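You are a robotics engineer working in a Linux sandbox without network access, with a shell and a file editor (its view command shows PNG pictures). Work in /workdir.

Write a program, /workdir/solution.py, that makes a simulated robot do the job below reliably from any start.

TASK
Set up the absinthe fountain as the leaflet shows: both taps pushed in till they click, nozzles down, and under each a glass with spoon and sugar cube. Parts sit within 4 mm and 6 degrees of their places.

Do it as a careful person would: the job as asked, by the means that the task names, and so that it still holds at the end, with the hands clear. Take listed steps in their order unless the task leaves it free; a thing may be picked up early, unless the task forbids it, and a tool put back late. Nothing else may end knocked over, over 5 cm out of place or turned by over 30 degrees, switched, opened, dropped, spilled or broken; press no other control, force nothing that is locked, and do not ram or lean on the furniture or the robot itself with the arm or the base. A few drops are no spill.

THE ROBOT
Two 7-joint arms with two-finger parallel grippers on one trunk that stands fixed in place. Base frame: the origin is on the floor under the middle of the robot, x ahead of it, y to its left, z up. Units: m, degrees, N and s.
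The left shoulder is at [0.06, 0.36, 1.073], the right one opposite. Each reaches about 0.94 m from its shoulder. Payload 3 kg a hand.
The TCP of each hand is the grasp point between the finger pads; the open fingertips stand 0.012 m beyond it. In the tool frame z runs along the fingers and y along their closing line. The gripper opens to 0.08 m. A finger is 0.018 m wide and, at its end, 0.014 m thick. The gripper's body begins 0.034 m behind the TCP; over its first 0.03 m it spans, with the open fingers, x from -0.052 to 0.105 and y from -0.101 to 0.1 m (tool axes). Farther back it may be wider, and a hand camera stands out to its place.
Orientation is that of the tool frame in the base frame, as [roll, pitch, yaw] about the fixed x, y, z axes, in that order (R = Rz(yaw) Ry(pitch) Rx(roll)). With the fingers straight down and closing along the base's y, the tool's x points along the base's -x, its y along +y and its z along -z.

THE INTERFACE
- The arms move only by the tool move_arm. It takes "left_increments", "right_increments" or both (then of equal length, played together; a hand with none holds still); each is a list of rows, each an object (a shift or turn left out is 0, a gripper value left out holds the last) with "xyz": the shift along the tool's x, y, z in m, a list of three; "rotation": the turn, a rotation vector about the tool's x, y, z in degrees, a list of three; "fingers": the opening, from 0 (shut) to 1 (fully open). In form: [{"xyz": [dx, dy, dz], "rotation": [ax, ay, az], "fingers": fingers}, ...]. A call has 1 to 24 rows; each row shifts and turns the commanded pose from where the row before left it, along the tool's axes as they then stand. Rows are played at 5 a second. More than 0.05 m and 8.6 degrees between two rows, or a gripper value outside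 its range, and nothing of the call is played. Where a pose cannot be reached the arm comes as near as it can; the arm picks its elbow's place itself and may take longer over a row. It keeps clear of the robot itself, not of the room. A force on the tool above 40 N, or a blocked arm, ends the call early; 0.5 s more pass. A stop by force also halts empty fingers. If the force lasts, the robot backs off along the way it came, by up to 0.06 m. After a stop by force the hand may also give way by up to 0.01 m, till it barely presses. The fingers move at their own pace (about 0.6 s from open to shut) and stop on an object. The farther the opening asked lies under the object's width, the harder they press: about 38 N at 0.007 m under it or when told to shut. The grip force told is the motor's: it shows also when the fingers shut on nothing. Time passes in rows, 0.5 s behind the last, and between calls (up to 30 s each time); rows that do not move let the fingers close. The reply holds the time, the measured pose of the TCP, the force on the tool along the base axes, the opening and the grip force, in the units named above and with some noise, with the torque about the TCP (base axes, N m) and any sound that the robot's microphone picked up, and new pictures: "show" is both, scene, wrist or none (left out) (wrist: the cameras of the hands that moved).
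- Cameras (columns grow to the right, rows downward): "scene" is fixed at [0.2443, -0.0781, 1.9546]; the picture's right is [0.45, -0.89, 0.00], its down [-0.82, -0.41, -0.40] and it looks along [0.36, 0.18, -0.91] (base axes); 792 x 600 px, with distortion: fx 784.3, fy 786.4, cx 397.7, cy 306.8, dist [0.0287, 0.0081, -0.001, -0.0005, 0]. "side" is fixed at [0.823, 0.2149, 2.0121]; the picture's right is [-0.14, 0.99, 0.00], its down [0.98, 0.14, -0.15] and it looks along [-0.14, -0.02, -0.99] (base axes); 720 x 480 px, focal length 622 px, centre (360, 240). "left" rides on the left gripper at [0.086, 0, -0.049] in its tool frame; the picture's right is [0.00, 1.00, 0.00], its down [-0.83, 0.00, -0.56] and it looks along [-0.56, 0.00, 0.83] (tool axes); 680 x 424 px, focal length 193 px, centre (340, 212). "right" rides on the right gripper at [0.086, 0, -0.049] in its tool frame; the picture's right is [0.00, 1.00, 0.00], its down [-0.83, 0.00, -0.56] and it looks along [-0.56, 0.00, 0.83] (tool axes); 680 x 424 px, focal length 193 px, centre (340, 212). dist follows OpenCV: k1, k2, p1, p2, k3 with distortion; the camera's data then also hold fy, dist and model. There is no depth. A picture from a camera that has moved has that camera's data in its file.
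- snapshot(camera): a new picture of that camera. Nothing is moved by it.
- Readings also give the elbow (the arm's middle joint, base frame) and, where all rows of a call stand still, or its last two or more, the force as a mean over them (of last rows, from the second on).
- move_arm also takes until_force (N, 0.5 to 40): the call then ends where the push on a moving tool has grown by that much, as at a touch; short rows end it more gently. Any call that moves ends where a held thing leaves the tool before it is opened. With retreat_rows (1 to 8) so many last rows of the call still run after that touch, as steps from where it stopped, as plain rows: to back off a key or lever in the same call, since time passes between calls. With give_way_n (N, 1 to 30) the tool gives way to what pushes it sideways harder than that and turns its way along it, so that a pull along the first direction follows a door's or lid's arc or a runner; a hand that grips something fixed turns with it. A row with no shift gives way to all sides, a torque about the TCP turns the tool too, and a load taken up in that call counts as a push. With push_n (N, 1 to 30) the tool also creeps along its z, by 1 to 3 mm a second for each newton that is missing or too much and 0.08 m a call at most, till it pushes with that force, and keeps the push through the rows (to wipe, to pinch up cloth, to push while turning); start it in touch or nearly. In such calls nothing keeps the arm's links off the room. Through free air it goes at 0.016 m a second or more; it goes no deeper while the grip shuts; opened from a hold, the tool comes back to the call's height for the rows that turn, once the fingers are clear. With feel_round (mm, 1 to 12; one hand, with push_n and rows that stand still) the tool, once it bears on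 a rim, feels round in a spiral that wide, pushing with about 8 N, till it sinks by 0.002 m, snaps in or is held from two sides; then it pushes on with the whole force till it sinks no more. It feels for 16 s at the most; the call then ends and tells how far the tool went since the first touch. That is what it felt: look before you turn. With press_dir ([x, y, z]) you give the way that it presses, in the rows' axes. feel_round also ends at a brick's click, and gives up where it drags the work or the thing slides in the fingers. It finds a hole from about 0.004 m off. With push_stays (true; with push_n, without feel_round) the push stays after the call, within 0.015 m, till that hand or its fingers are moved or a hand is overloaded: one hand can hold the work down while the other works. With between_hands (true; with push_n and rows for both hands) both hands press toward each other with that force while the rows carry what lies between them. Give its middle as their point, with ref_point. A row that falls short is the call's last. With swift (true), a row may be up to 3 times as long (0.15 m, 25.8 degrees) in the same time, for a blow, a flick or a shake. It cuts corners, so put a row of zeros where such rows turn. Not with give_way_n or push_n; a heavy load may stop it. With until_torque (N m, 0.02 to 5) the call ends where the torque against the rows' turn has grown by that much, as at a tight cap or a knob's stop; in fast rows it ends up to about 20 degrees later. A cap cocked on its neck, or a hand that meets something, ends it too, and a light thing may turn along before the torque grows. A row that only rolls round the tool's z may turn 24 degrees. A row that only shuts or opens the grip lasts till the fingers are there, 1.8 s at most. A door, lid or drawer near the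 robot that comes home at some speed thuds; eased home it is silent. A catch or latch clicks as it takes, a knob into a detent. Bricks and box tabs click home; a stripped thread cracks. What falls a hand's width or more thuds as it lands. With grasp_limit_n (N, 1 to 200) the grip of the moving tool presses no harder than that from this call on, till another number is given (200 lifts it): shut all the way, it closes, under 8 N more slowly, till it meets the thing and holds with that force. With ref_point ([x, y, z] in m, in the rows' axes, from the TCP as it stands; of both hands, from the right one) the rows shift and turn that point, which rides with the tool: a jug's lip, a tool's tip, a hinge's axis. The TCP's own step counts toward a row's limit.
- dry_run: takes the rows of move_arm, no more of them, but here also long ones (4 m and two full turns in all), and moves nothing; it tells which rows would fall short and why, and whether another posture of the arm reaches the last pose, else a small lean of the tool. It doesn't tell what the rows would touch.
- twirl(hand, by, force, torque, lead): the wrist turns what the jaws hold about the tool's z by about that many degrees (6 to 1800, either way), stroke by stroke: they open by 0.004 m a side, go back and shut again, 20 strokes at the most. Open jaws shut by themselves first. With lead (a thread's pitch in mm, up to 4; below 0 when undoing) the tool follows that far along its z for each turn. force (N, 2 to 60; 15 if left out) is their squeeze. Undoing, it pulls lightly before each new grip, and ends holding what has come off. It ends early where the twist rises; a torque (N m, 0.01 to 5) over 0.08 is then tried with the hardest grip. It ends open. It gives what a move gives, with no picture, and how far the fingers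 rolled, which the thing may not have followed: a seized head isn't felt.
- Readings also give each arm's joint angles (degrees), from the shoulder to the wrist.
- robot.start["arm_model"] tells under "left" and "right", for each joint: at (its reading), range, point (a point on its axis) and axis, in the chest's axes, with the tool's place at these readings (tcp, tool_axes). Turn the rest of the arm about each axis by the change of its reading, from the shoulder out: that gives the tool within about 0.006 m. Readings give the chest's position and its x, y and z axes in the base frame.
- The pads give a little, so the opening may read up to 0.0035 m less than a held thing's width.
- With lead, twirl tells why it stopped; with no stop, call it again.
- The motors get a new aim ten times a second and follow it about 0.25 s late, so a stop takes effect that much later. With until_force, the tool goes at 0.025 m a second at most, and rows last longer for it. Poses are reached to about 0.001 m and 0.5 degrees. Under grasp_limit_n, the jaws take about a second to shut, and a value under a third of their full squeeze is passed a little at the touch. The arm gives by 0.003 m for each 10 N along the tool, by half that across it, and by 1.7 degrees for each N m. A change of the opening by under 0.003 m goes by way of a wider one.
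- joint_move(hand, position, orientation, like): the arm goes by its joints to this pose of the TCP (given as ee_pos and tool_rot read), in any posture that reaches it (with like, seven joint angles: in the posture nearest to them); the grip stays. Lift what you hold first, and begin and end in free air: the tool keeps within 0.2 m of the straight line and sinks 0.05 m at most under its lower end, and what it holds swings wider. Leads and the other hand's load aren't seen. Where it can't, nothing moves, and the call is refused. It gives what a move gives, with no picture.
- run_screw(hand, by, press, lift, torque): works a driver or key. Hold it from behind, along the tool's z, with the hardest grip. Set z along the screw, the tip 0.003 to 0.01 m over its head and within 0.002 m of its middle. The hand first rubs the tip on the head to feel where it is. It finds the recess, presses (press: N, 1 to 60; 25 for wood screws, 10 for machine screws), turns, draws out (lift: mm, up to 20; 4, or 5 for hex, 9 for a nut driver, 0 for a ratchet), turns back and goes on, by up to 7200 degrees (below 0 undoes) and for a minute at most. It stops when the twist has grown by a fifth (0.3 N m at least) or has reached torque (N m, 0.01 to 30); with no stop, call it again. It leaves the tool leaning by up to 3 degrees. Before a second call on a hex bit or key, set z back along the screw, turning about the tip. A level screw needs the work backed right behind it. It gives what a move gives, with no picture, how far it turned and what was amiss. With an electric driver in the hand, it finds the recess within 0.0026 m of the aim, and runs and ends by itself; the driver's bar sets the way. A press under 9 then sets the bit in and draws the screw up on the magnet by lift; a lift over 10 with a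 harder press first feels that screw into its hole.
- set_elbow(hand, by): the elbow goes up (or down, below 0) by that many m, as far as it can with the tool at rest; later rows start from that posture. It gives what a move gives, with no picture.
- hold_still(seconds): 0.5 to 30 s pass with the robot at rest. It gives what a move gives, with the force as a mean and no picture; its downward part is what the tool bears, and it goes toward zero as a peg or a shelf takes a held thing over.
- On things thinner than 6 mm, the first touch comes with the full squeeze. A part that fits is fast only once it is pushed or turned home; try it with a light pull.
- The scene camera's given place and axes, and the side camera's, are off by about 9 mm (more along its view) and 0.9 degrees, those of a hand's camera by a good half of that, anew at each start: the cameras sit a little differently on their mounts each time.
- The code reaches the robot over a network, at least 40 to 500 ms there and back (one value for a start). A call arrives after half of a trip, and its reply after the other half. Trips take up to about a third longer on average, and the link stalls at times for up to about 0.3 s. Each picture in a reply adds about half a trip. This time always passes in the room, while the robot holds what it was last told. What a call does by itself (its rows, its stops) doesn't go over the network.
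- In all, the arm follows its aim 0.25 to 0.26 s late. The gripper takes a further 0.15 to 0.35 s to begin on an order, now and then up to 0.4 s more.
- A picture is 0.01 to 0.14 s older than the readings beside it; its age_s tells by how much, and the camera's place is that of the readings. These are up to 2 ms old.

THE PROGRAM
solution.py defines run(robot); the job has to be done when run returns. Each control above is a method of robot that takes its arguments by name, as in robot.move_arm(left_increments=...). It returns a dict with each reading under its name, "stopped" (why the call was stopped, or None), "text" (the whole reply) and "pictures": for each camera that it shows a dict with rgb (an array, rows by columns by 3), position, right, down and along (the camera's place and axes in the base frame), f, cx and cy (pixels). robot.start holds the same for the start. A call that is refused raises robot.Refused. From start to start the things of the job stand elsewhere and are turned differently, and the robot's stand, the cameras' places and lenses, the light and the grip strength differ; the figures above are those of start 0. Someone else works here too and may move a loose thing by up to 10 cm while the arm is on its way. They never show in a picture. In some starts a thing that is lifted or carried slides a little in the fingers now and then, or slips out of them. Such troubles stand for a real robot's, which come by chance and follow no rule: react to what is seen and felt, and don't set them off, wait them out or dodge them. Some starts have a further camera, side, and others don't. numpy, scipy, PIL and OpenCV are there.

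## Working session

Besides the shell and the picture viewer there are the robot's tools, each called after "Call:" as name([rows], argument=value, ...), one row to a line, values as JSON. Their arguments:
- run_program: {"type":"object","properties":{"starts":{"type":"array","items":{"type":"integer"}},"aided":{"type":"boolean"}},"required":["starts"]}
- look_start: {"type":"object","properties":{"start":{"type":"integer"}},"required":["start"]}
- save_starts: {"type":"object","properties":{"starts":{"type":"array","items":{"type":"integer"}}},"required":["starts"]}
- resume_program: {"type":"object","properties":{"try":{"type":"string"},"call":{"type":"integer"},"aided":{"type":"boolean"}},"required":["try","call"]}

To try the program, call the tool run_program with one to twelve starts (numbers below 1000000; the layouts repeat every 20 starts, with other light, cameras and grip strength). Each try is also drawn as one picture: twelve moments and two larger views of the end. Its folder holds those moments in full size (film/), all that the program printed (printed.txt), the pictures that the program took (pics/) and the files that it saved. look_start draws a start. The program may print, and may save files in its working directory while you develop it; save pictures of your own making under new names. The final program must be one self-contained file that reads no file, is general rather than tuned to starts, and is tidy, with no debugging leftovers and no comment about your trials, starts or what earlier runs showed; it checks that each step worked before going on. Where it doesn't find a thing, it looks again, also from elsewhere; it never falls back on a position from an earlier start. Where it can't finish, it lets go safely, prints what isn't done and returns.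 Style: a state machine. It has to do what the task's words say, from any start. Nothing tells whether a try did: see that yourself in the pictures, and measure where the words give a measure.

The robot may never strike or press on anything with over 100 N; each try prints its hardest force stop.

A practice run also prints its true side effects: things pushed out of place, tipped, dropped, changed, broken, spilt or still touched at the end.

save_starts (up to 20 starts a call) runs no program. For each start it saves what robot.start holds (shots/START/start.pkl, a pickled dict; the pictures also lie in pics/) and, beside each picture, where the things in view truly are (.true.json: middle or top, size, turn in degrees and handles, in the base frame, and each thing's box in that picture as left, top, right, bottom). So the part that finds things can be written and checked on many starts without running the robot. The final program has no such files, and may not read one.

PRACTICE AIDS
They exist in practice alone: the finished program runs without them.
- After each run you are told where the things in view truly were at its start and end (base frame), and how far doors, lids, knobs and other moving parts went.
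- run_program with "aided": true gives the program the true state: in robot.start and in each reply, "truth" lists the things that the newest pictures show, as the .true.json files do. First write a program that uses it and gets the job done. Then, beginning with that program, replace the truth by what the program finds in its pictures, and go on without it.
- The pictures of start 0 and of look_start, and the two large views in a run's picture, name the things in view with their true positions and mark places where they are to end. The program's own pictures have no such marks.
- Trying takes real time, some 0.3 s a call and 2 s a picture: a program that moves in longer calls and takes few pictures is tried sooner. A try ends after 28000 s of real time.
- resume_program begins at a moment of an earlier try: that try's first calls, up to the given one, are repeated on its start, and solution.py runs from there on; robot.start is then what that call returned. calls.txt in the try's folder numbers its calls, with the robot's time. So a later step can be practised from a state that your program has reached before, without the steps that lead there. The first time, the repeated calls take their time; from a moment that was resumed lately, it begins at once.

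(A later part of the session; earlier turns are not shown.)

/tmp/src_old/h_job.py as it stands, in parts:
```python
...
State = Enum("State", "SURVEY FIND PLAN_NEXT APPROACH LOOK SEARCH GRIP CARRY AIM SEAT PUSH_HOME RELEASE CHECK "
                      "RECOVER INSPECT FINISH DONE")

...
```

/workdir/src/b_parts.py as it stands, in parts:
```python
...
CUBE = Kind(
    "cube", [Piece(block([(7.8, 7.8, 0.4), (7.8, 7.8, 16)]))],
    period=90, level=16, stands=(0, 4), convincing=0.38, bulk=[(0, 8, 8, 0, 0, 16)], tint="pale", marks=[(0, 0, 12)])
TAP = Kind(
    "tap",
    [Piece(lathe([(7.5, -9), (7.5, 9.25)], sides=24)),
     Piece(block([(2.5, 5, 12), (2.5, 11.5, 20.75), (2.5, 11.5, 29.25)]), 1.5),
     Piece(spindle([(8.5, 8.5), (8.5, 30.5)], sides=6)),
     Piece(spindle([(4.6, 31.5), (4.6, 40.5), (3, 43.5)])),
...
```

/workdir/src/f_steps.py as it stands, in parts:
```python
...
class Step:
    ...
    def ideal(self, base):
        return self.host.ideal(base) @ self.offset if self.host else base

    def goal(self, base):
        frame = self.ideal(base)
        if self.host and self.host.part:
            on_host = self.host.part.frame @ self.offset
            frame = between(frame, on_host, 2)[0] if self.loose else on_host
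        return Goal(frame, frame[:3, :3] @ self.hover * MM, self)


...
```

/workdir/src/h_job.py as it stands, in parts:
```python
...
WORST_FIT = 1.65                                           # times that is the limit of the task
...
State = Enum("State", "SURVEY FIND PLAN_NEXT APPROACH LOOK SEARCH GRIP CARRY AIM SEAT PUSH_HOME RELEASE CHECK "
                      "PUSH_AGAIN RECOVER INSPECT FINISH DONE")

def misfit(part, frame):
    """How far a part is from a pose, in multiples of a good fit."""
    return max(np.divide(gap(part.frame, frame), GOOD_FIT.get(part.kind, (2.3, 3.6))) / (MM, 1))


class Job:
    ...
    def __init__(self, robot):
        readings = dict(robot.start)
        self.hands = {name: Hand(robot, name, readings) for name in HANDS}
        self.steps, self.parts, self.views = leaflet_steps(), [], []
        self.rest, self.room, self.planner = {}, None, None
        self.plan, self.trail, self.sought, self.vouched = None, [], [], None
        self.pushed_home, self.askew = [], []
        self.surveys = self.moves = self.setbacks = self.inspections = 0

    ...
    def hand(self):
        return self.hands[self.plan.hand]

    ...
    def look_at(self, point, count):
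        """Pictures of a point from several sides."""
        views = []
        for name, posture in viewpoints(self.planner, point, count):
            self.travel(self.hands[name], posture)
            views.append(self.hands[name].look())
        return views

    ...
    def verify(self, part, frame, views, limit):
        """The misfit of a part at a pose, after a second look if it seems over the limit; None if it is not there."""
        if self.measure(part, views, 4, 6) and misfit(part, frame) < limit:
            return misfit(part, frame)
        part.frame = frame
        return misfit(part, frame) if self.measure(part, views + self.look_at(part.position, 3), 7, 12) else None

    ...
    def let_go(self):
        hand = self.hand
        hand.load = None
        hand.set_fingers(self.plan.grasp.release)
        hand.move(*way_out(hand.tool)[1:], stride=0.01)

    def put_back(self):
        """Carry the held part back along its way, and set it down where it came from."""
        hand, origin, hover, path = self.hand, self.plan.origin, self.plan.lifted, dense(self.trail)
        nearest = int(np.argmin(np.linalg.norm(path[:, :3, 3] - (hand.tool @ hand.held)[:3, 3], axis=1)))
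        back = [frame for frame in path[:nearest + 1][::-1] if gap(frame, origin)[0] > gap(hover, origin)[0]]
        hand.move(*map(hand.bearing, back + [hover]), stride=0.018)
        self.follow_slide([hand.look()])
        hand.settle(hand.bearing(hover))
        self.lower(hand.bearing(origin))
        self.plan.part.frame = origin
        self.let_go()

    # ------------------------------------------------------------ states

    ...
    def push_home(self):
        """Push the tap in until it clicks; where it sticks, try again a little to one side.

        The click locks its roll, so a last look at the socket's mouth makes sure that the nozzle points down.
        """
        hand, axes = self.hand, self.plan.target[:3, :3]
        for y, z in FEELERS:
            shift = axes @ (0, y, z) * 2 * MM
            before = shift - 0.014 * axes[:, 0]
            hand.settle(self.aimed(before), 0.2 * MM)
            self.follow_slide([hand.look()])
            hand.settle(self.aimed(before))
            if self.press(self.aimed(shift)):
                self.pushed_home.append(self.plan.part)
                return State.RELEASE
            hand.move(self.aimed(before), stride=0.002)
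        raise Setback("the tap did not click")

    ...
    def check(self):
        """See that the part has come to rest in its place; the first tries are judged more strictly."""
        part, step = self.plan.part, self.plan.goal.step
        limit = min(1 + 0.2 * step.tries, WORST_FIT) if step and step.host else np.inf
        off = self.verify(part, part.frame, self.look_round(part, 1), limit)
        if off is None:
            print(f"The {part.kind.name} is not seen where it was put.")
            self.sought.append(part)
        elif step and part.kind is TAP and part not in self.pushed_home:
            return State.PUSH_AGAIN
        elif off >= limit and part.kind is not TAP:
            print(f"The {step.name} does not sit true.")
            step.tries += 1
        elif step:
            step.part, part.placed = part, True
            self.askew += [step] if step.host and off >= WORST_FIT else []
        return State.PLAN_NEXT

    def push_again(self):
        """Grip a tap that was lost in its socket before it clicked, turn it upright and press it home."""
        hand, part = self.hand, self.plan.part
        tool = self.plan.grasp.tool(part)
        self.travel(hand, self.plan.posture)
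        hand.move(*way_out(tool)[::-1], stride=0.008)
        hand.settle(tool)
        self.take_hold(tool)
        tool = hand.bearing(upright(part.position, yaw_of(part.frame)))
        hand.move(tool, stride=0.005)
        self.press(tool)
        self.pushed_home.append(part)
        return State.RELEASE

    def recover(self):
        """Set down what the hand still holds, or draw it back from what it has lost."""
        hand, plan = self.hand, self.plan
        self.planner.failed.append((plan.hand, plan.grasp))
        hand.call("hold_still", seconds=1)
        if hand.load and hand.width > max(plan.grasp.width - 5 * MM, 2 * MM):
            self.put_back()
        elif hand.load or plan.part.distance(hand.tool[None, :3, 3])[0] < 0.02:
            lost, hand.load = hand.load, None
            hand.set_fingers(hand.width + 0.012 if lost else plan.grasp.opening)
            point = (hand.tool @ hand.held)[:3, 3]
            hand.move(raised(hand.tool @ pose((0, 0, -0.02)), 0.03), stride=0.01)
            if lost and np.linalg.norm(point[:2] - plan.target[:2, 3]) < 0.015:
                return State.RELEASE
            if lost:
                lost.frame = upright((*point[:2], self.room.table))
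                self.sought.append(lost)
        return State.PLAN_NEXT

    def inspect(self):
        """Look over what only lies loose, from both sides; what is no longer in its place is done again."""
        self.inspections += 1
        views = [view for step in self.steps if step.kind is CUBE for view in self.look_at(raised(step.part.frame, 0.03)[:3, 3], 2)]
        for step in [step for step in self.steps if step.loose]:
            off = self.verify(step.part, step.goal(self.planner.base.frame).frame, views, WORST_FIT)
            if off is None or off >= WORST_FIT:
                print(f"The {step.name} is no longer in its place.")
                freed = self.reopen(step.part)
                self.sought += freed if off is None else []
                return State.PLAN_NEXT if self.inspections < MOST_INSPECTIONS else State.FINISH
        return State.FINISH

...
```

```bash
cd /workdir; cat src/a_head.py src/f_plan.py
```

```text
"""Set up the absinthe fountain as its leaflet shows.

The hand cameras are calibrated on a short survey of the table, and the parts
are found by fitting their outlines to the pictures. A state machine then takes
them in the leaflet's order: plan, look, grip, carry, seat, let go, check.
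Lengths are in metres, except for the shapes of the parts, which are in mm.
"""
import copy
import itertools
from dataclasses import dataclass, field, replace
from enum import Enum
from functools import cache, cached_property

import cv2
import numpy as np
from numpy.lib.stride_tricks import sliding_window_view
from scipy import ndimage
from scipy.optimize import least_squares
from scipy.spatial import ConvexHull
from scipy.spatial.distance import cdist
from scipy.spatial.transform import Rotation

MM = 1e-3
HANDS = ("left", "right")


# ---------------------------------------------------------------- poses

def pose(position=(0, 0, 0), turn=(0, 0, 0)):
    """A 4 x 4 pose from a position and a rotation vector in degrees."""
    result = np.eye(4)
    result[:3, :3] = Rotation.from_rotvec(turn, degrees=True).as_matrix()
    result[:3, 3] = position
    return result


def upright(position, yaw=0.0):
    return pose(position, (0, 0, yaw))


def tool_pose(position, azimuth=0.0, lean=0.0, flipped=False):
    """Fingers down, leaning toward the azimuth; the camera trails unless flipped."""
    down = np.diag([1.0, -1, -1, 1] if flipped else [-1.0, 1, -1, 1])
    return upright(position, azimuth) @ pose(turn=(0, -lean, 0)) @ down


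def shifted(frame, shift):
    result = frame.copy()
    result[..., :3, 3] += shift
    return result


def raised(frame, height):
    return shifted(frame, (0, 0, height))


def inverse(frame):
    return np.linalg.inv(frame)


def carry(frame, points):
    return points @ frame[:3, :3].T + frame[:3, 3]


def unit(vectors):
    return vectors / np.maximum(np.linalg.norm(vectors, axis=-1, keepdims=True), 1e-12)


def wrap(angle, period=360.0):
    return (angle + period / 2) % period - period / 2


def yaw_of(frame):
    return np.degrees(np.arctan2(frame[1, 0], frame[0, 0]))


def tilt_of(frame):
    return np.degrees(np.arctan2(np.hypot(*frame[:2, 2]), frame[2, 2]))


def turn_between(first, second):
    """The rotation vector (degrees, base axes) that takes one pose to another."""
    return Rotation.from_matrix(second[:3, :3] @ first[:3, :3].T).as_rotvec(degrees=True)


def gap(first, second):
    """Distance and angle between two poses."""
    return np.linalg.norm(second[:3, 3] - first[:3, 3]), np.linalg.norm(turn_between(first, second))


def nudged(frame, shift, turn):
    """A pose shifted along the base axes and turned about its own origin."""
    result = pose(frame[:3, 3] + shift, turn)
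    result[:3, :3] = result[:3, :3] @ frame[:3, :3]
    return result


def between(first, second, count):
    """Evenly spaced poses after the first, up to the second."""
    shares = np.arange(1, count + 1)[:, None] / count
    frames = shifted(np.tile(first, (count, 1, 1)), shares * (second[:3, 3] - first[:3, 3]))
    frames[:, :3, :3] = Rotation.from_rotvec(shares * turn_between(first, second), degrees=True).as_matrix() @ first[:3, :3]
    return frames


# ---------------------------------------------------------------- planning a move of one part

@dataclass(eq=False)
class Grasp:
    """A way to hold a part.

    frame:   the tool's pose in the frame of the held part
    width:   of the part between the fingers
    cost:    how little it is liked
    gape:    how much wider the fingers open to take it
    play:    how much wider they open to let go
    change:  how the part turns as the fingers close on it, or swings between them as it is lifted
    probe:   how much deeper they feel for the table before they close
    """
    frame: np.ndarray
    width: float
    cost: float
    gape: float = 18 * MM
    play: float = 10 * MM
    change: np.ndarray = field(default_factory=pose)
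    probe: float = 0.0

    @property
    def opening(self):
        return min(self.width + self.gape, 0.08)

    @property
    def release(self):
        return self.width + self.play

    @property
    def swings(self):
        return tilt_of(self.change) > 1

    def start(self, part):
        """The pose that the held part has with the tool where it grips."""
        return part.frame @ self.change

    def tool(self, part):
        return self.start(part) @ self.frame

    def lifted(self, part):
        """The part's pose once it has gone straight up."""
        start = self.start(part)
        return raised(start, part.kind.lowest(part.frame) - part.kind.lowest(start) + first_lift(part.kind))


def grasps_at(x, tips, width, azimuths, leans, liked_lean=0, cost=0.0, **details):
    """Grasps from above whose finger tips reach down to a height; sizes in mm."""
    found = []
    for azimuth, lean, flipped in itertools.product(azimuths, leans, (False, True)):
        z = tips + 12 * np.cos(np.radians(lean)) + 9 * np.sin(np.radians(lean))
        found.append(Grasp(tool_pose(np.array([x, 0, z]) * MM, azimuth, lean, flipped), width * MM,
                           cost + abs(lean - liked_lean) / 40 + 0.1 * flipped, **details))
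    return found


def grasps_across(place, width, depth, azimuths, leans, axis=np.eye(4), droop=0, cost=1.0):
    """Grasps from the side, at a place along an axis, whose finger tips reach past it by some depth; sizes in mm.

    A part that is held far from its middle swings down about the closing line by the droop.
    """
    found = []
    for azimuth, lean, flipped in itertools.product(azimuths, leans, (False, True)):
        gripping, carrying = (axis @ tool_pose((0, 0, place * MM), azimuth, angle, flipped) @ pose((0, 0, (depth - 12) * MM))
                              for angle in (lean, lean - droop))
        found.append(Grasp(carrying, width * MM, cost + abs(lean - droop) / 60 * bool(droop), gape=12 * MM,
                           change=gripping @ inverse(carrying)))
    return found


AROUND, SIDES, LEANS = range(0, 360, 15), range(0, 360, 90), (0, 12, 24, 36, 48)
GRASPS = {
    "base": grasps_at(0, 22, 14, (0, 180), (0, 7, 14, 24)) + grasps_at(0, 22, 23, (90, 270), (0, 7, 14, 24), cost=0.1),
    "stem": grasps_at(0, 126.5, 13, (0, 180), LEANS) + grasps_at(0, 126.5, 22, (90, 270), LEANS, cost=0.1)
    + grasps_at(0, 113, 40, AROUND, LEANS, cost=1.2),
    "globe": grasps_at(0, 119, 58, AROUND, LEANS),
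    "basket": grasps_at(0, 66, 57, AROUND, LEANS),
    "lid": grasps_at(0, 22, 17, AROUND, LEANS),
    "glass": grasps_at(0, 85, 60, AROUND, LEANS + (60,)),
    "spoon": [grasp for x in (-72, -84) for grasp in grasps_at(x, -8, 10, (0,), (0, 10, 20, 30, 40), cost=-x / 50)],
    "cube": [grasp for tips, cost in ((2.5, 0), (7, 0.5)) for twist in (0, -22, 22)
             for grasp in grasps_at(0, tips, 16, SIDES, LEANS + (60,), cost=cost + abs(twist) / 15,
                                    change=upright((0, 0, 0), twist))]
    + grasps_at(0, 10.5, 16, SIDES, (0,), cost=1.5),
    "tap": grasps_at(16, -8.5, 16, (0,), (10, 14, 18, 24, 30, 36, 44), liked_lean=24, play=16 * MM),
}
SLANTS, WIDE_SLANTS = (40, 52, 64, 76, 88), (45, 60, 75, 90, 105, 120, 135)
RESCUES = {
    "stem": grasps_across(55, 18, 8, AROUND, WIDE_SLANTS, cost=2),
    "basket": grasps_across(71, 57, 8, AROUND, SLANTS) + grasps_across(36, 48, 8, AROUND, WIDE_SLANTS),
    "lid": grasps_across(9, 60, 8, AROUND, SLANTS),
    "glass": grasps_across(37, 37, 8, AROUND, WIDE_SLANTS, cost=2),
    "tap": grasps_across(22, 5, 6, (90, 270), (16, 28) + SLANTS + (105, 120, 135))
    + grasps_across(-23, 6.4, 4, range(0, 360, 30), (100, 115, 130, 145))
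    + grasps_across(22, 16, 5, range(0, 360, 30), WIDE_SLANTS, axis=pose(turn=(0, 90, 0))),
    "spoon": [grasp for x, width, cost in ((-42, 9, 2), (-52, 9, 2), (-70, 9, 2), (-80, 9, 3))
              for grasp in grasps_at(x, 0.5, width, (0, 180), (0, 7, 14, 24, 36), cost=cost, gape=8 * MM, probe=3 * MM)],
}
RIMS = {"stem": (123, 40), "globe": (132, 58), "glass": (95, 60)}      # height and width by which a heavy part is picked up
HANGING_TILT = 22                                                      # at which the pads then stop its swing


@cache
def hanging_grasps(name, tilt):
    return grasps_across(*RIMS[name], 8, AROUND, range(16, 125, 12), droop=tilt - HANGING_TILT)


def grasps_for(part):
    """The usual grasps, or also those for a part that has toppled or a spoon that may lie flat on the table."""
    name = part.kind.name
    if part.toppled and name in RIMS:
        return hanging_grasps(name, 5 * round(tilt_of(part.frame) / 5)) + RESCUES.get(name, [])
    return GRASPS[name] + (RESCUES.get(name, []) if part.toppled or part.kind is SPOON else [])


@dataclass
class Goal:
    """Where a part is to go, and the shift from there at which it hovers clear before going in.

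    It may end turned by any multiple of the period; without one, of its own.
    """
    frame: np.ndarray
    hover: np.ndarray
    step: "Step" = None
    period: int = 0


@dataclass
class Plan:
    hand: str
    part: Part
    grasp: Grasp
    goal: Goal
    turn: float
    route: list
    posture: np.ndarray
    cost: float

    def __post_init__(self):
        self.origin, self.lifted = self.grasp.start(self.part), self.grasp.lifted(self.part)

    @property
    def target(self):
        return self.goal.frame @ upright((0, 0, 0), self.turn)

    @property
    def makeshift(self):
        return self.grasp not in GRASPS[self.part.kind.name]


LOOK_HEIGHT = 0.06      # of the tool over its grasp, for the look before gripping


def first_lift(kind):
    """How far a part goes straight up before it may go sideways, and how high over the table it is carried."""
    return {BASE: 0.008, TAP: 0.03}.get(kind, 0.024)


def way_in(tools):
    """Tool poses by which an open hand comes down on a part."""
    return [raised(tools, height) for height in (LOOK_HEIGHT, 0.02, 0)]


def way_out(tools):
    """Tool poses by which an open hand leaves a part that it has set down."""
    return [tools, tools @ pose((0, 0, -0.02)), raised(tools @ pose((0, 0, -0.045)), 0.01)]


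def tightness(clearance):
    """A cost that grows as the free space runs out."""
    return np.where(clearance < MM, np.inf, 1.5 * (1 - np.clip(clearance / 0.015, 0, 1)) ** 2)


def station_costs(arm, ways, openings, obstacles):
    """The cost of gripping or letting go by each of some ways; a way is a few tool poses."""
    ways = np.stack(ways, 1)
    _, first, back = np.unique(ways.round(5).reshape(len(ways), -1) + 0.0, axis=0, return_index=True, return_inverse=True)
    ways, openings = ways[first], np.asarray(openings)[first]
    spare = arm.spare_reach(ways).min(1)
    costs = np.where(spare > 4 * MM, (1 - np.minimum(spare / 0.04, 1)) ** 2, np.inf)
    for opening in np.unique(openings[np.isfinite(costs)]):
        chosen = np.isfinite(costs) & (openings == opening)
        costs[chosen] += tightness(obstacles.clearance(posed(ways[chosen], hand_balls(opening))).min(1))
    chosen = np.isfinite(costs)
    if chosen.any():
        joints, reached = arm.postures(ways[chosen, 0])
        leeway = np.where(reached, arm.leeway(joints), 0).max(1)
        costs[chosen] += np.where(leeway > 0, (1 - np.minimum(leeway / 25, 1)) ** 2, np.inf)
    return costs[back.ravel()]


def pick_costs(arm, part, obstacles):
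    """The cost of each grasp of a part where it stands."""
    grasps = grasps_for(part)
    return station_costs(arm, way_in(np.array([grasp.tool(part) for grasp in grasps])),
                         [grasp.opening for grasp in grasps], obstacles.without(part).including(part))


class Router:
    """Finds ways for hand and part from where it stands to where it hovers.

    They keep low and off the table's edge, so that little harm is done if the part is lost.
    """

    def __init__(self, part, grasp, end, obstacles):
        self.kind, self.obstacles, self.off_table = part.kind, obstacles, obstacles.without_table()
        self.hand = posed(grasp.frame, hand_balls(grasp.width))
        self.ends = np.array([grasp.lifted(part), end])
        self.free_at_ends = np.maximum(self.free(self.ends) - MM, 0)
        self.backward = -unit((end @ grasp.frame)[:3, 2] * (1, 1, 0)) * 0.08

    def free(self, frames):
        return np.minimum(self.obstacles.clearance(posed(frames, self.hand)),
                          self.off_table.clearance(posed(frames, skin(self.kind))))

    def from_ends(self, frames):
        return np.linalg.norm(frames[:, :3, 3] - self.ends[:, None, :3, 3], axis=2)

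    def drops(self, frames):
        return posed(frames, skin(self.kind))[..., 2].min(1) - self.obstacles.room.table

    def skimming(self, waypoints):
        """The lowest free poses over the ground track of some waypoints."""
        track = dense([raised(frame, -frame[2, 3]) for frame in waypoints], 0.02, 12)
        track[:, 2, 3] = first_lift(self.kind) - self.drops(track)
        track[[0, -1], 2, 3] = waypoints[0][2, 3], waypoints[-1][2, 3]
        ahead = np.arange(len(track)) - np.arange(len(track))[:, None]
        cleared = np.zeros(len(track))
        for _ in range(16):
            track[:, 2, 3] = (track[:, 2, 3] - np.maximum(0.06 * ahead, -0.012 * ahead)).max(1)
            new = np.flatnonzero(track[:, 2, 3] > cleared + 1e-6)
            if not len(new):
                break
            wanted = np.minimum((self.free_at_ends[:, None] + 0.25 * self.from_ends(track[new])).min(0), 0.016)
            lacking = wanted - self.free(track[new])
            cleared[new] = track[new, 2, 3]
            track[new, 2, 3] += (lacking > 0) * (lacking + 0.01)
        bends = np.abs(np.diff(track[:, :3, 3], 2, axis=0)).max(1, initial=0) > 0.1 * MM
        return [track[0], *track[1:-1][bends], track[-1]]

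    def route(self, passing, entry):
        """The cost of a way that passes over some poses and comes in from another, and that way."""
        route = self.skimming([self.ends[0], *passing, entry]) + [entry]
        path = dense([self.ends[0], *route, self.ends[1]], 0.02, 12)
        free, from_ends = self.free(path), self.from_ends(path)
        free += max(3 * MM - free[0], 0) * (from_ends[0] < 0.03)
        at_edge = np.clip((self.obstacles.room.front + 0.08 - (path @ np.r_[self.kind.middle, 1])[:, 0]) / 0.04, 0, 3)
        risk = 1 + np.minimum(self.drops(path), 0.15) * (8 + 12 * at_edge)
        cost = (tightness(free + 0.3 * np.maximum(0.04 - from_ends.min(0), 0) - 4 * MM).max()
                + np.linalg.norm(np.diff(path[:, :3, 3], axis=0), axis=1) @ risk[1:])
        return cost if free.min() > MM else np.inf, route

    def routes(self):
        """Free ways, each with its cost, the best first."""
        start, end = self.ends
        entries = [shifted(end, shift) for shift in (0, self.backward, (-0.09, 0, 0), self.backward + (-0.07, 0, 0))]
        found = [self.route([], entry) for entry in entries if self.free(dense([entry, end], 0.02)).min() > MM]
        found.sort(key=lambda item: item[0])
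        for entry in [route[-1] for cost, route in found[:1 if found and np.isfinite(found[0][0]) else None]]:
            thirds = between(start, entry, 3)[:2]
            aside = 0.07 * unit(np.cross(entry[:3, 3] - start[:3, 3], (0, 0, 1)))
            in_front = thirds.copy()
            in_front[:, 0, 3] = np.minimum(thirds[:, 0, 3], min(start[0, 3], end[0, 3] - 0.19))
            found += [self.route(passing, entry) for passing in (shifted(thirds, aside), shifted(thirds, -aside), in_front)]
        return sorted((item for item in found if np.isfinite(item[0])), key=lambda item: item[0])


def tool_path(start, target, hover, grasp, route):
    """All the poses of the tool in one move of a part."""
    carried = dense([start, *route, shifted(target, hover), target]) @ grasp.frame
    return np.concatenate([dense([raised(carried[0], LOOK_HEIGHT), carried[0]]), carried, dense(way_out(carried[-1]))])


def plan_move(arms, part, goal, obstacles_for, avoid=()):
    """The best way found for one hand to take a part to its goal, or None."""
    grasps, turns = grasps_for(part), range(0, 360, goal.period or part.kind.period or 15)
    frames = np.array([grasp.frame for grasp in grasps])
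    targets = np.array([goal.frame @ upright((0, 0, 0), turn) for turn in turns])
    turning = np.array([gap(part.frame, target)[1] for target in targets])
    choices = []
    for hand, arm in arms.items():
        obstacles = obstacles_for(hand).without(part)
        pick = pick_costs(arm, part, obstacles)
        usable = np.flatnonzero(np.isfinite(pick))
        if not len(usable):
            continue
        tools = (targets[None] @ frames[usable, None]).reshape(-1, 4, 4)
        place = station_costs(arm, way_out(tools) + [shifted(tools, goal.hover)],
                              np.repeat([grasps[k].release for k in usable], len(turns)), obstacles)
        for (k, t), cost in zip(itertools.product(usable, range(len(turns))), place):
            cost += pick[k] + grasps[k].cost + turning[t] / 150 + 2 * avoid.count((hand, grasps[k]))
            if np.isfinite(cost):
                choices.append((cost, hand, k, t))
    plans, tried = [], []
    for cost, hand, k, t in sorted(choices):
        if len(plans) >= 4 or len(tried) >= (40 if goal.step else 16):
            break
        if tried.count((hand, k)) >= 4:
            continue
        tried.append((hand, k))
        arm, grasp, obstacles = arms[hand], grasps[k], obstacles_for(hand).without(part)
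        joints, reached = arm.postures(raised(grasp.tool(part), LOOK_HEIGHT)[None])
        seeds, start = joints[reached], grasp.start(part)
        if not len(seeds):
            continue
        for route_cost, route in Router(part, grasp, shifted(targets[t], goal.hover), obstacles).routes()[:4]:
            history, through = arm.follow(seeds, tool_path(start, targets[t], goal.hover, grasp, route))
            strain = (tightness(obstacles.clearance(arm.link_balls(history)).min(1) - 0.01)
                      + (1 - np.minimum(arm.leeway(history).min(1) / 20, 1)) ** 2
                      + np.abs(np.diff(history, axis=1)).max((1, 2)) / 15 + np.abs(seeds[:, 2]) / 200)
            strain[~through] = np.inf
            if np.isfinite(strain.min()):
                plans.append(Plan(hand, part, grasp, goal, turns[t], route, seeds[strain.argmin()],
                                  cost + route_cost + strain.min()))
                break
    return min(plans, key=lambda plan: plan.cost, default=None)
```

```bash
cd /workdir; python - <<'E'
import re
p='src/h_job.py';s=open(p).read()
s=s.replace('''"PUSH_AGAIN RECOVER INSPECT FINISH DONE")''','''"RECOVER INSPECT FINISH DONE")''')
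s=s.replace('''        self.plan, self.trail, self.sought, self.vouched = None, [], [], None
        self.pushed_home, self.askew = [], []
''','''        self.plan, self.trail, self.sought, self.askew, self.vouched = None, [], [], [], None
''')
s=s.replace('''                self.pushed_home.append(self.plan.part)
''','')
s=s.replace('''        elif step and part.kind is TAP and part not in self.pushed_home:
            return State.PUSH_AGAIN
''','')
a=s.index('    def push_again(self):');b=s.index('    def recover(self):')
s=s[:a]+s[b:]
s=s.replace('''        self.let_go()
        self.plan.posture = self.hand.joints
        return State.CHECK''','''        self.let_go()
        return State.CHECK''')
old=s[s.index('        self.inspections += 1\n'):s.index('                print(f"The {step.name} is no longer in its place.")')]
new='''        self.inspections += 1
        base, limit = self.planner.base.frame, min(1.2 + 0.2 * self.inspections, WORST_FIT)
        cubes = [step.part for step in self.steps if step.kind is CUBE]
        views = [view for cube in cubes for view in self.look_at(cube.position + (0, 0, 0.03), 2)]
        for step in [step for step in self.steps if step.loose]:
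            off = self.verify(step.part, step.goal(base).frame, views, limit)
            if off is None or off >= limit or misfit(step.part, step.ideal(base)) >= WORST_FIT:
'''
s=s.replace(old,new)
open(p,'w').write(s)
E
grep -n "take_hold\|pushed_home\|\.posture" src/*.py; awk 'length>125{print FILENAME": "FNR": "length}' src/*.py
```

```text
src/f_plan.py:187:        joints, reached = arm.postures(ways[chosen, 0])
src/f_plan.py:303:        joints, reached = arm.postures(raised(grasp.tool(part), LOOK_HEIGHT)[None])
src/g_hand.py:137:        joints, reached = arm.postures(tools)
src/h_job.py:152:    def take_hold(self, tool):
src/h_job.py:268:        self.travel(self.hand, self.plan.posture)
src/h_job.py:313:        self.take_hold(tool)
src/b_parts.py: 231: 128
src/c_vision.py: 206: 136
src/c_vision.py: 232: 133
src/d_tfind.py: 68: 126
src/d_tfind.py: 161: 128
src/f_steps.py: 96: 126
src/f_steps.py: 97: 131
src/f_steps.py: 191: 130
src/f_steps.py: 231: 130
src/f_steps.py: 237: 126
src/g_hand.py: 117: 131
```

```bash
cd /workdir; cat src/b_parts.py src/c_vision.py
```

```text
# ---------------------------------------------------------------- shapes of the parts

def lathe(profile, x=0.0, sides=40):
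    """Corners of a solid turned about a vertical axis, from (radius, height) pairs."""
    angles = np.linspace(0, 2 * np.pi, sides, endpoint=False)
    return np.array([(x + r * np.cos(a), r * np.sin(a), z) for r, z in profile for a in angles])


def spindle(profile, z=0.0, sides=24):
    """The same about a level axis along x, from (radius, x) pairs."""
    return lathe(profile, sides=sides)[:, [2, 1, 0]] + (0, 0, z)


def block(layers, x=0.0, y=0.0, corner=0.0):
    """Corners of a stack of rectangles, from (half length, half width, height) layers."""
    arc = np.linspace(0, np.pi / 2, 9 if corner else 1)
    return np.array([(x + sx * (a - corner + corner * np.cos(t)), y + sy * (b - corner + corner * np.sin(t)), z)
                     for a, b, z in layers for t in arc for sx in (-1, 1) for sy in (-1, 1)])


def slab(half_length, half_width, height, corners):
    """Corners of a slab whose two ends are rounded by different radii."""
    layers = [(half_length, half_width, 0), (half_length, half_width, height)]
    first, second = (block(layers, corner=corner) for corner in corners)
    return np.vstack([first[first[:, 0] < 0], second[second[:, 0] > 0]])


def plate(outline, thickness):
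    """Corners of a flat piece that is symmetric about the x axis."""
    return np.array([(x, side * y, z) for x, y in outline for side in (-1, 1) for z in (0, thickness)])


class Piece:
    """A convex piece with sample points along its edges.

    Its weight says how well those edges show; with none it only hides what is behind it.
    """

    def __init__(self, corners, weight=1.0, hides=True):
        corners = np.unique(corners.round(6), axis=0) * MM
        hull = ConvexHull(corners)
        self.corners, self.hides = corners, hides
        self.planes = np.unique(hull.equations.round(6), axis=0)
        self.middle = corners.mean(0)
        self.reach = np.linalg.norm(corners - self.middle, axis=1).max()
        rows = []
        for face, k in itertools.product(range(len(hull.simplices)), range(3)):
            other = hull.neighbors[face, k]
            normals = hull.equations[[face, other], :3]
            if other < face or normals[0] @ normals[1] > 0.9999 or not weight:
                continue
            start, end = corners[np.delete(hull.simplices[face], k)]
            length = np.linalg.norm(end - start)
            count = int(np.ceil(length / (1.6 * MM)))
            for share in (np.arange(count) + 0.5) / count:
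                rows.append(np.r_[start + share * (end - start), (end - start) / count, normals.ravel(), weight])
        self.samples = np.array(rows).reshape(-1, 13)

    def covers(self, points, eye, margin):
        """Which of the points lie behind this piece, grown by the margin, for an eye."""
        sight = unit(points - eye)
        near = np.linalg.norm(np.cross(sight, self.middle - eye), axis=1) < self.reach + margin
        outside = points[near] @ self.planes[:, :3].T + self.planes[:, 3] - margin
        slope = (eye - points[near]) @ self.planes[:, :3].T
        crossing = -outside / np.where(np.abs(slope) < 1e-9, 1e-9, slope)
        enter = np.where(slope < 0, crossing, 0).max(1, initial=0)
        leave = np.where(slope >= 0, crossing, 1).min(1, initial=1)
        near[near] = enter < leave
        return near


def hoop(radius, z, x=0.0, weight=1.0):
    """Edge samples of a level circle that shows from every side."""
    count = int(2 * np.pi * radius / 1.6)
    points = lathe([(radius, z)], x, count) * MM
    steps = (np.roll(points, -1, 0) - np.roll(points, 1, 0)) / 2
    return np.c_[points, steps, np.tile((0, 0, 1, 0, 0, -1, weight), (count, 1))]


def bead(radius, z, half_width, half_height, x=0.0, weight=1.0):
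    """Edge samples of a level ring with an oval section, which shows only its outline."""
    found = []
    for angle in np.radians(np.arange(0, 360, 30)):
        samples = hoop(radius + half_width * np.cos(angle), z + half_height * np.sin(angle), x, weight)
        outward = unit(np.cross(samples[:, 3:6], (0, 0, 1)))
        for columns, face in ((slice(6, 9), angle - np.pi / 12), (slice(9, 12), angle + np.pi / 12)):
            samples[:, columns] = unit(outward * np.cos(face) / half_width + (0, 0, np.sin(face) / half_height))
        found.append(samples)
    return np.vstack(found)


@dataclass(eq=False)
class Kind:
    """What all parts of one kind share.

    period:  the turn after which it looks the same (0 for a round part)
    guises:  into how many turns that are hard to tell apart the period divides
    stands:  the heights over the table at which its origin may be found
    level:   the height of the level edges by which it is searched for
    convincing: the score from which a find is believed
    plausible:  the match from which it is taken to be where it was expected
    tint:    the colour that it has at its marks
    falls:   the (tilt, turn about its own axis) pairs at which it may lie after a fall
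    bulk:    (x, half length, half width, corner radius, bottom, top) prisms to keep clear of
    """
    name: str
    pieces: list
    period: float
    level: float
    bulk: list
    hoops: list = field(default_factory=list)
    tint: str = ""
    marks: list = field(default_factory=list)
    stands: tuple = (0,)
    guises: int = 1
    convincing: float = 0.24
    plausible: float = 0.17
    falls: list = field(default_factory=list)

    def __post_init__(self):
        self.samples = np.vstack([piece.samples for piece in self.pieces] + self.hoops)
        self.corners = np.vstack([piece.corners for piece in self.pieces] + [ring[::40, :3] for ring in self.hoops])
        self.marks = np.array(self.marks) * MM
        self.middle = (self.corners.min(0) + self.corners.max(0)) / 2
        self.reach = np.linalg.norm(self.corners - self.middle, axis=1).max()

    def resting(self, tilt, turn):
        """Its pose when it lies on the level zero, turned about its own axis and then tilted toward x."""
        frame = pose(turn=(0, tilt, 0)) @ upright((0, 0, 0), turn)
        return raised(frame, -self.lowest(frame))

    def lowest(self, frame):
        return carry(frame, self.samples[:, :3])[:, 2].min()

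    def covers(self, points, eye, margin):
        hidden = np.zeros(len(points), bool)
        for piece in self.pieces:
            if piece.hides:
                hidden[~hidden] = piece.covers(points[~hidden], eye, margin)
        return hidden

    def outline(self, eye):
        """Points, steps along the edge and weights of the edges that an eye sees."""
        points, first, second = self.samples[:, :3], self.samples[:, 6:9], self.samples[:, 9:12]
        faces_first = np.einsum("ij,ij->i", eye - points, first) > 0
        faces_second = np.einsum("ij,ij->i", eye - points, second) > 0
        rim = faces_first != faces_second
        crease = faces_first & faces_second & (np.einsum("ij,ij->i", first, second) < 0.65)
        shown = np.flatnonzero(rim | crease)
        shown = shown[~self.covers(points[shown], eye, -0.3 * MM)]
        return points[shown], self.samples[shown, 3:6], self.samples[shown, 12] * np.where(rim[shown], 1, 0.5)


def prism_distance(points, half_x, half_y, corner, bottom, top):
    dx, dy = np.abs(points[..., 0]) - half_x + corner, np.abs(points[..., 1]) - half_y + corner
    flat = np.hypot(np.maximum(dx, 0), np.maximum(dy, 0)) + np.minimum(np.maximum(dx, dy), 0) - corner
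    dz = np.maximum(bottom - points[..., 2], points[..., 2] - top)
    return np.hypot(np.maximum(flat, 0), np.maximum(dz, 0)) + np.minimum(np.maximum(flat, dz), 0)


def column(radius, bottom, top, x=0.0):
    return x, radius, radius, radius, bottom, top


RING = 97.0         # from the middle of the base to a glass, and to the nozzle above it
SOCKET_HEIGHT = 58.6

BASE = Kind(
    "base",
    [Piece(slab(145, 65, 16, (32, 50)), 0.4), Piece(block([(11.5, 7, 16), (11.5, 7, 35), (9, 4.5, 40)]))],
    period=360, guises=2, convincing=0.29, level=16, bulk=[(0, 145, 65, 32, 0, 18), (0, 12, 7, 0, 16, 40)],
    hoops=[hoop(radius, 18, x) for radius in (30.5, 34) for x in (-RING, RING)],
    tint="green", marks=[(x, y, 16) for x in (-120, -45, 45, 120) for y in (-45, 45)])
STEM = Kind(
    "stem",
    [Piece(lathe([(27, 0), (18, 28), (9, 37)])), Piece(lathe([(9, 37), (8.5, 111)])),
     Piece(lathe([(9, 70), (12, 77), (9, 84)])), Piece(lathe([(8.5, 111), (20, 122), (20, 125)])),
     Piece(block([(11, 6.5, 125), (11, 6.5, 142), (9.5, 5, 145)]), 2)],
    period=180, guises=9, level=125,
    bulk=[column(27, 0, 35), column(12, 35, 112), column(20, 112, 125), (0, 11, 7, 0, 125, 145)],
    tint="brass", marks=[(0, 0, 137)], falls=[(93, 0)])
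GLOBE = Kind(
    "globe",
    [Piece(lathe([(26, 0), (21.8, 24.8)]), 0.5),
     Piece(lathe([(21.8, 24.8), (44.8, 37), (50, 46), (50, 86.8), (42.4, 103.2), (27.8, 123)]), 0.4, hides=False),
     Piece(lathe([(29, 125), (29, 135.4)]))]
    + [Piece(spindle([(9, side * 50.8), (9, side * 65.2)], 57), 4) for side in (-1, 1)],
    period=180, guises=9, level=135,
    bulk=[column(26, 0, 26), column(42, 26, 36), column(50, 36, 102), column(41, 102, 115), column(30, 115, 135),
          (0, 66, 9, 0, 48, 66)],
    tint="brass", marks=[(side * 58, 0, SOCKET_HEIGHT) for side in (-1, 1)], falls=[(62, 90), (90, 90)])
BASKET = Kind(
    "basket",
    [Piece(lathe([(19, 0), (24, 7), (24, 65)])), Piece(lathe([(28.5, 65), (28.5, 77)]))],
    period=0, level=77, bulk=[column(24, 0, 65), column(29, 65, 77)], hoops=[hoop(22.5, 77)],
    tint="pale", marks=[(x, y, 40) for x, y in ((-12, 0), (12, 0), (0, -12), (0, 12))], falls=[(86, 0)])
LID = Kind(
    "lid",
    [Piece(lathe([(20, 0), (21, 7)]), 0.5), Piece(lathe([(30, 7), (30, 10), (18, 16), (4, 19)])),
     Piece(lathe([(4, 19), (4, 26)])), Piece(lathe([(5, 26), (8.5, 29), (8.5, 38), (4.5, 43)]), 2)],
    period=0, level=10, bulk=[column(21, 0, 7), column(30, 7, 14), column(18, 14, 19), column(9, 19, 43)],
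    tint="brass", marks=[(0, 0, 34)], falls=[(125, 0)])
GLASS = Kind(
    "glass",
    [Piece(lathe([(14.5, 50), (28.2, 94)]), 0.8), Piece(lathe([(12, 24), (18.7, 31.5), (18.7, 42), (14.5, 50)]), 0.5)],
    period=0, level=96, plausible=0.12,
    bulk=[column(27, 0, 5), column(20, 5, 62), column(25, 62, 80), column(30, 80, 99)],
    hoops=[bead(28.5, 96, 1.8, 2.2), bead(26, 3.5, 1.3, 2)],
    tint="green", marks=lathe([(28.5, 97), (26, 4)], sides=12), falls=[(88, 0), (11, 0)])
SPOON = Kind(
    "spoon",
    [Piece(plate([(46, 0), (28, 12.5), (8, 17.5), (-18, 17), (-40, 4)], 2)),
     Piece(plate([(-28, 4), (-97, 5), (-102, 0)], 2))],
    period=360, level=2, stands=(17, 0), convincing=0.38, plausible=0.22,
    bulk=[(2, 44, 18, 17, 0, 2), (-70, 32, 5, 0, 0, 2)],
    tint="pale", marks=[(x, 0, 2) for x in (-78, -53, -21, -1, 19)], falls=[(tilt, 0) for tilt in (-12, -6, 6, 12)])
CUBE = Kind(
    "cube", [Piece(block([(7.8, 7.8, 0.4), (7.8, 7.8, 16)]))],
    period=90, level=16, stands=(0, 4), convincing=0.38, bulk=[(0, 8, 8, 0, 0, 16)], tint="pale", marks=[(0, 0, 12)])
TAP = Kind(
    "tap",
    [Piece(lathe([(7.5, -9), (7.5, 9.25)], sides=24)),
     Piece(block([(2.5, 5, 12), (2.5, 11.5, 20.75), (2.5, 11.5, 29.25)]), 1.5),
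     Piece(spindle([(8.5, 8.5), (8.5, 30.5)], sides=6)),
     Piece(spindle([(4.6, 31.5), (4.6, 40.5), (3, 43.5)])),
     Piece(lathe([(3.2, -28.5), (3.2, -10)], sides=24))],
    period=360, level=4, stands=(36,),
    bulk=[column(8, -10, 11), (0, 3, 12, 0, 11, 29), (19, 12.5, 7, 0, -8, 8), (37, 6.5, 5, 0, -5, 5),
          column(4, -30, -10)],
    tint="brass", marks=[(x, 0, 0) for x in (0, 12, 24, 36)] + [(0, 0, -15), (0, 0, -25)],
    falls=[(tilt, turn) for tilt, step in ((30, 60), (56, 30), (82, 30), (120, 30), (147, 45)) for turn in range(0, 360, step)])
TAP_BLOCK = Kind(
    "tap block", [Piece(block([(85, 32, 0), (85, 32, 26)]))],
    period=180, level=26, convincing=0.37, bulk=[(0, 85, 32, 0, 0, 26)],
    tint="wood", marks=[(x, y, 26) for x in (-75, -20, 20, 75) for y in (-22, 22)])
SPOON_REST = Kind(
    "spoon rest",
    [Piece(block([(55, 40, 0), (55, 40, 4)]))] + [Piece(block([(55, 4, 4), (55, 4, 17)], y=y)) for y in (-34, 34)],
    period=180, level=17, bulk=[(0, 55, 40, 0, 0, 17)],
    tint="wood", marks=[(x, y, 10) for x in (-8, 8) for y in (-34, -15, 15, 34)])
DISH = Kind(
    "dish", [Piece(block([(62.5, 32.5, 0), (62.5, 32.5, 9)], corner=10), hides=False)],
    period=180, level=9, bulk=[(0, 63, 33, 0, 0, 11)],
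    tint="dark", marks=[(x, y, 5) for x in (-45, 0, 45) for y in (-18, 18)])

FINGER = Kind(
    "finger",
    [Piece(block([(9, 7, -9), (9, 7, 12)], y=7), 0),
     Piece(np.vstack([block([(9, 6, -5)], y=9), block([(11, 9, -34)], y=18)]), 0)],
    period=360, level=0, bulk=[])


@dataclass(eq=False)
class Part:
    kind: Kind
    frame: np.ndarray
    placed: bool = False

    @property
    def position(self):
        return self.frame[:3, 3]

    @property
    def toppled(self):
        return tilt_of(self.frame) > 20

    def distance(self, points):
        """How far points are outside its bulk."""
        local = (points - self.position) @ self.frame[:3, :3] / MM
        x, *shapes = np.array(self.kind.bulk, float).T[..., None]
        return prism_distance(local - x[..., None] * (1, 0, 0), *shapes).min(0) * MM


# ---------------------------------------------------------------- seeing

CAMERA_MOUNT = np.array([[0, -0.8272, -0.5619, 0.0861],
                         [1, 0, 0, 0],
                         [0, -0.5619, 0.8272, -0.0495],
                         [0, 0, 0, 1]])
CAMERA_MOUNT[:3, :3] = Rotation.from_matrix(CAMERA_MOUNT[:3, :3]).as_matrix()


def sample(image, pixels):
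    """Bilinear samples of an image at an array of (column, row) positions."""
    flat = pixels.reshape(-1, 2).astype(np.float32)
    padded = np.pad(flat, ((0, -len(flat) % 256 + 256), (0, 0))).reshape(-1, 256, 2)
    values = cv2.remap(image, padded, None, cv2.INTER_LINEAR, borderMode=cv2.BORDER_REPLICATE)
    return values.reshape(-1, *image.shape[2:])[:len(flat)].reshape(pixels.shape[:-1] + image.shape[2:])


class View:
    """One picture of a hand camera, with the place of the camera and of the hand."""

    def __init__(self, hand, picture, tool, opening, correction, load=None):
        self.hand, self.rgb, self.tool, self.opening, self.load = hand, picture["rgb"], tool, opening, load
        self.focal = picture["f"]
        self.centre = np.array([picture["cx"], picture["cy"]]) - 0.5
        self.frame = tool @ CAMERA_MOUNT @ correction
        colour = self.colour
        shade = colour.mean(2, keepdims=True)
        stressed = shade + 2 * (colour - shade)
        light = cv2.GaussianBlur(shade, (0, 0), 5)[..., None] + 25
        self.slopes = [cv2.Sobel(stressed, cv2.CV_32F, *order, scale=0.125) / light for order in ((1, 0), (0, 1))]

    @property
    def eye(self):
        return self.frame[:3, 3]

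    @property
    def colour(self):
        return cv2.GaussianBlur(self.rgb.astype(np.float32), (0, 0), 0.6)

    def showing(self, other):
        """This view with the edges of another picture of the same camera."""
        view = copy.copy(self)
        view.slopes = other.slopes
        return view

    def moved_to(self, tool):
        """The same camera on the hand at another pose, to tell what it would see."""
        view, change = copy.copy(self), tool @ inverse(self.tool)
        view.tool, view.frame = tool, change @ self.frame
        view.load = self.load and Part(self.load.kind, change @ self.load.frame)
        return view

    @cached_property
    def open_sight(self):
        """A picture that is 0 where the hand itself is in the way, else 1."""
        height, width = self.rgb.shape[:2]
        pixels = np.stack(np.meshgrid(np.arange(1.5, width, 4), np.arange(1.5, height, 4)), -1)
        hidden = self.hidden(self.eye + self.rays(pixels.reshape(-1, 2)), []).reshape(pixels.shape[:2])
        return cv2.resize(np.float32(~ndimage.binary_dilation(hidden)), (width, height))

    @cached_property
    def tints(self):
        """How well each pixel fits each tint, from 0 to 255, taking the table as grey."""
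        shade = self.colour.mean(2)
        hues = self.colour / (shade[..., None] + 5)
        bright = (shade > np.percentile(shade, 60)) & (shade < 250) & (self.open_sight > 0.5)
        red, green, blue = np.moveaxis(hues / np.median(hues[bright], axis=0), -1, 0)
        contrast = np.log((shade + 10) / (cv2.medianBlur(shade.astype(np.uint8), 41) + 10.0))
        found = {"brass": (green - blue - 0.2) * 4, "green": (green - red - 0.05) * 6, "wood": (red - blue - 0.2) * 5,
                 "pale": (contrast - 0.05) * 5, "dark": (-contrast - 0.1) * 4}
        return {name: np.uint8(255 * np.clip(image, 0, 1)) for name, image in found.items()}

    def grain(self):
        """The products of the slopes, averaged over the colours."""
        u, v = self.slopes
        return [cv2.transform(product, np.full((1, 3), 1 / 3)) for product in (u * u, u * v, v * v)]

    @cached_property
    def edge_field(self):
        """For each pixel: how much an edge stands out there, times the cosine and sine of twice its normal's angle."""
        uu, uv, vv = self.grain()
        strength = np.sqrt(uu + vv) + 1e-6
        doubled = np.dstack([uu - vv, 2 * uv]) * (self.open_sight / strength / (strength + 0.04))[..., None]
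        return cv2.GaussianBlur(doubled, (0, 0), 1.5) - cv2.GaussianBlur(doubled, (0, 0), 6)

    def project(self, points):
        """Pixels of points, and whether they lie in the picture."""
        local = (points - self.eye) @ self.frame[:3, :3]
        pixels = self.centre + self.focal * local[..., :2] / np.maximum(local[..., 2:], 1e-3)
        limit = np.array(self.rgb.shape[1::-1]) - 4
        return pixels, (local[..., 2] > 0.01) & (pixels > 3).all(-1) & (pixels < limit).all(-1)

    def rays(self, pixels):
        local = np.c_[(pixels - self.centre) / self.focal, np.ones(len(pixels))]
        return unit(local @ self.frame[:3, :3].T)

    def fingers(self):
        return [Part(FINGER, self.tool @ upright((0, 0, 0), yaw) @ pose((0, self.opening / 2, 0))) for yaw in (0, 180)]

    def hidden(self, points, others):
        """Which points are behind other parts, the fingers or the gripper's body."""
        local = carry(inverse(self.tool), points)
        eye = carry(inverse(self.tool), self.eye)
        hidden = (local[:, 2] - eye[2]) < 0.17 * (eye[0] - local[:, 0])
        sight = unit(points - self.eye)
        for part in self.fingers() + list(others):
            middle = carry(part.frame, part.kind.middle) - self.eye
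            near = ~hidden & (np.linalg.norm(np.cross(sight, middle), axis=1) < part.kind.reach + 2 * MM)
            if near.any():
                back = inverse(part.frame)
                margin = 1.2 * MM if part.kind is FINGER else 0.3 * MM
                hidden[near] = part.kind.covers(carry(back, points[near]), carry(back, self.eye), margin)
        return hidden

    def edge_strength(self, pixels, normals):
        """The change of colour across an edge with these normals, less that along it."""
        gx, gy = (sample(slope, pixels) for slope in self.slopes)
        nx, ny = normals[..., :1], normals[..., 1:]
        across = np.sqrt(((gx * nx + gy * ny) ** 2).mean(-1))
        along = np.sqrt(((gx * ny - gy * nx) ** 2).mean(-1))
        return np.maximum(across - along, 0)


class Edges:
    """The outline of a part in some views, and the edges of the pictures on both sides of it."""

    STEP = 0.5

    def __init__(self, kind, frame, views, others, span):
        self.offsets = np.arange(-span, span + self.STEP / 2, self.STEP)
        found = [self.in_view(kind, frame, view, others) for view in views]
        self.strength, self.motion, self.weights = (np.concatenate(column) for column in zip(*found))
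        self.votes = self.strength / (self.strength + 0.04)

    def in_view(self, kind, frame, view, others):
        points, steps, weights = kind.outline(carry(inverse(frame), view.eye))
        points, steps = carry(frame, points), steps @ frame[:3, :3].T
        pixels, inside = view.project(points)
        along = view.project(points + steps)[0] - pixels
        lengths = np.linalg.norm(along, axis=1)
        keep = np.flatnonzero(inside)
        stride = max(1, int(1.5 / np.median(lengths[keep]))) if len(keep) else 1
        keep = keep[::stride]
        load = [view.load] if view.load and view.load.kind is not kind else []
        keep = keep[~view.hidden(points[keep], [*others, *load])]
        points, pixels = points[keep], pixels[keep]
        normals = unit(along[keep])[:, ::-1] * (1, -1)
        strength = view.edge_strength(pixels[:, None] + self.offsets[:, None] * normals[:, None], normals[:, None])
        depth = (points - view.eye) @ view.frame[:3, 2]
        slant = np.einsum("ij,ij->i", normals, pixels - view.centre)
        by_shift = (np.c_[view.focal * normals, -slant] / depth[:, None]) @ view.frame[:3, :3].T
        by_turn = np.radians(np.cross(points - frame[:3, 3], by_shift))
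        return strength, np.c_[by_shift * MM, by_turn], weights[keep] * np.minimum(lengths[keep], 4) * stride

    def support(self, moves):
        """How well the pictures bear out the outline after each of these moves (mm, degrees)."""
        if len(moves) > 500:
            return np.concatenate([self.support(some) for some in np.array_split(moves, len(moves) // 400 + 1)])
        index = np.rint((moves @ self.motion.T - self.offsets[0]) / self.STEP).astype(int)
        votes = self.votes[np.arange(len(self.votes)), np.clip(index, 0, len(self.offsets) - 1)]
        return np.where((index >= 0) & (index < len(self.offsets)), votes, self.votes.mean()) @ self.weights

    def match(self):
        """From 0 to 1: how much more edge there is on the outline than beside it."""
        on = self.votes[:, np.abs(self.offsets) <= 0.5].max(1)
        beside = self.votes[:, np.abs(self.offsets) >= 2.5].mean(1)
        return (on - beside) @ self.weights / (self.weights.sum() + 15)

    def peaks(self, expected, width):
        """The offset of the likeliest edge at each sample, and the trust in it."""
        middle = self.strength[:, 1:-1]
        tops = (middle >= self.strength[:, :-2]) & (middle > self.strength[:, 2:])
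        nearness = np.exp(-0.5 * ((self.offsets[1:-1] - expected[:, None]) / width) ** 2)
        merit = tops * self.votes[:, 1:-1] * nearness
        rows, best = np.arange(len(merit)), merit.argmax(1)
        before, top, after = (self.strength[rows, best + k] for k in range(3))
        fraction = np.clip(0.5 * (before - after) / np.minimum(before - 2 * top + after, -1e-9), -0.5, 0.5)
        return self.offsets[best + 1] + self.STEP * fraction, merit[rows, best] * self.weights

    def settle(self, freedom, start):
        """The move, as shares of the freedoms, that lays the outline on the nearest edges."""
        motion, shares = self.motion @ freedom.T, start
        for width in (1.5, 1.2, 1.0, 0.8, 0.8):
            offsets, trust = self.peaks(motion @ shares, width)
            information = motion.T @ (trust[:, None] * motion) + 2 * np.eye(len(shares))
            shares = np.linalg.solve(information, motion.T @ (trust * offsets) + 2 * start)
        return shares


def swing(frame, point, turn):
    """The move (mm, degrees) that turns a pose about a point."""
    return np.r_[np.cross(np.radians(turn), frame[:3, 3] - point) / MM, turn]


def level_moves(kind, frame, shift, turn):
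    """The moves (mm, degrees) of a part on a level plane."""
    moves = [[shift, 0, 0, 0, 0, 0], [0, shift, 0, 0, 0, 0]]
    if tilt_of(frame) > 0.01:
        return np.array(moves + [swing(frame, carry(frame, kind.middle), (0, 0, turn))])
    return np.array(moves + [[0, 0, 0, 0, 0, turn]] * bool(kind.period))


def all_moves(kind, frame, shift, turn):
    """The moves of a part that may rest in any way."""
    axes = frame[:3, :3].T[:3 if kind.period else 2]
    return np.vstack([np.diag((shift, shift, 3, 0, 0, 0))[:3], [swing(frame, carry(frame, kind.middle), turn * axis) for axis in axes]])


def fit(kind, frame, views, others, freedom, span=12):
    """Move a part within its freedoms onto the edges; gives its pose and the match."""
    def moved(frame, shares):
        move = shares @ freedom
        return nudged(frame, move[:3] * MM, move[3:])

    edges = Edges(kind, frame, views, others, span)
    if edges.weights.sum() < 10:
        return frame, 0.0
    trials = np.array(list(itertools.product(np.linspace(-1, 1, 7 if len(freedom) < 5 else 5), repeat=len(freedom))))
    best = trials[np.argmax(edges.support(trials @ freedom) * (1 - 0.02 * (trials ** 2).sum(1)))]
    frame = moved(frame, best)
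    for _ in range(2):
        edges = Edges(kind, frame, views, others, 5)
        if edges.weights.sum() < 10:
            return frame, 0.0
        frame = moved(frame, edges.settle(freedom, np.zeros(len(freedom))))
    return frame, Edges(kind, frame, views, others, 5).match()


def held_pose(first, later):
    """The held part's pose in the tool frame, by how its edges have slid from a first picture to later ones."""
    kind, frame, tool = first.load.kind, first.load.frame, first.tool
    freedom = np.array([np.r_[6 * tool[:3, 0], 0, 0, 0], np.r_[6 * tool[:3, 2], 0, 0, 0], swing(frame, tool[:3, 3], 5 * tool[:3, 1])]
                       + [np.r_[0, 0, 0, 12 * frame[:3, 0]]] * (kind is TAP))
    edges = Edges(kind, frame, [first], [], 3)
    pattern = edges.votes - edges.votes.mean(1, keepdims=True)
    votes = np.mean([Edges(kind, frame, [first.showing(view)], [], 23).votes for view in later], axis=0)
    likeness = np.einsum("ijk,ik->ij", sliding_window_view(votes, pattern.shape[1], 1), pattern)
    edges.votes = ndimage.gaussian_filter1d(likeness, 0.7) / ((pattern ** 2).sum(1) @ edges.weights + 1e-6)
    edges.offsets = np.linspace(-20, 20, likeness.shape[1])
    best = np.zeros(len(freedom))
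    for size in (1, 0.3, 0.1):
        trials = best + size * np.array(list(itertools.product(np.linspace(-1, 1, 7), repeat=len(freedom))))
        best = trials[np.argmax(edges.support(trials @ freedom) - 0.03 * (trials ** 2).sum(1))]
    move = best @ freedom
    slid, unmoved = edges.support(np.array([move, 0 * move]))
    return inverse(tool) @ (nudged(frame, move[:3] * MM, move[3:]) if slid > unmoved + 0.25 else frame)
```

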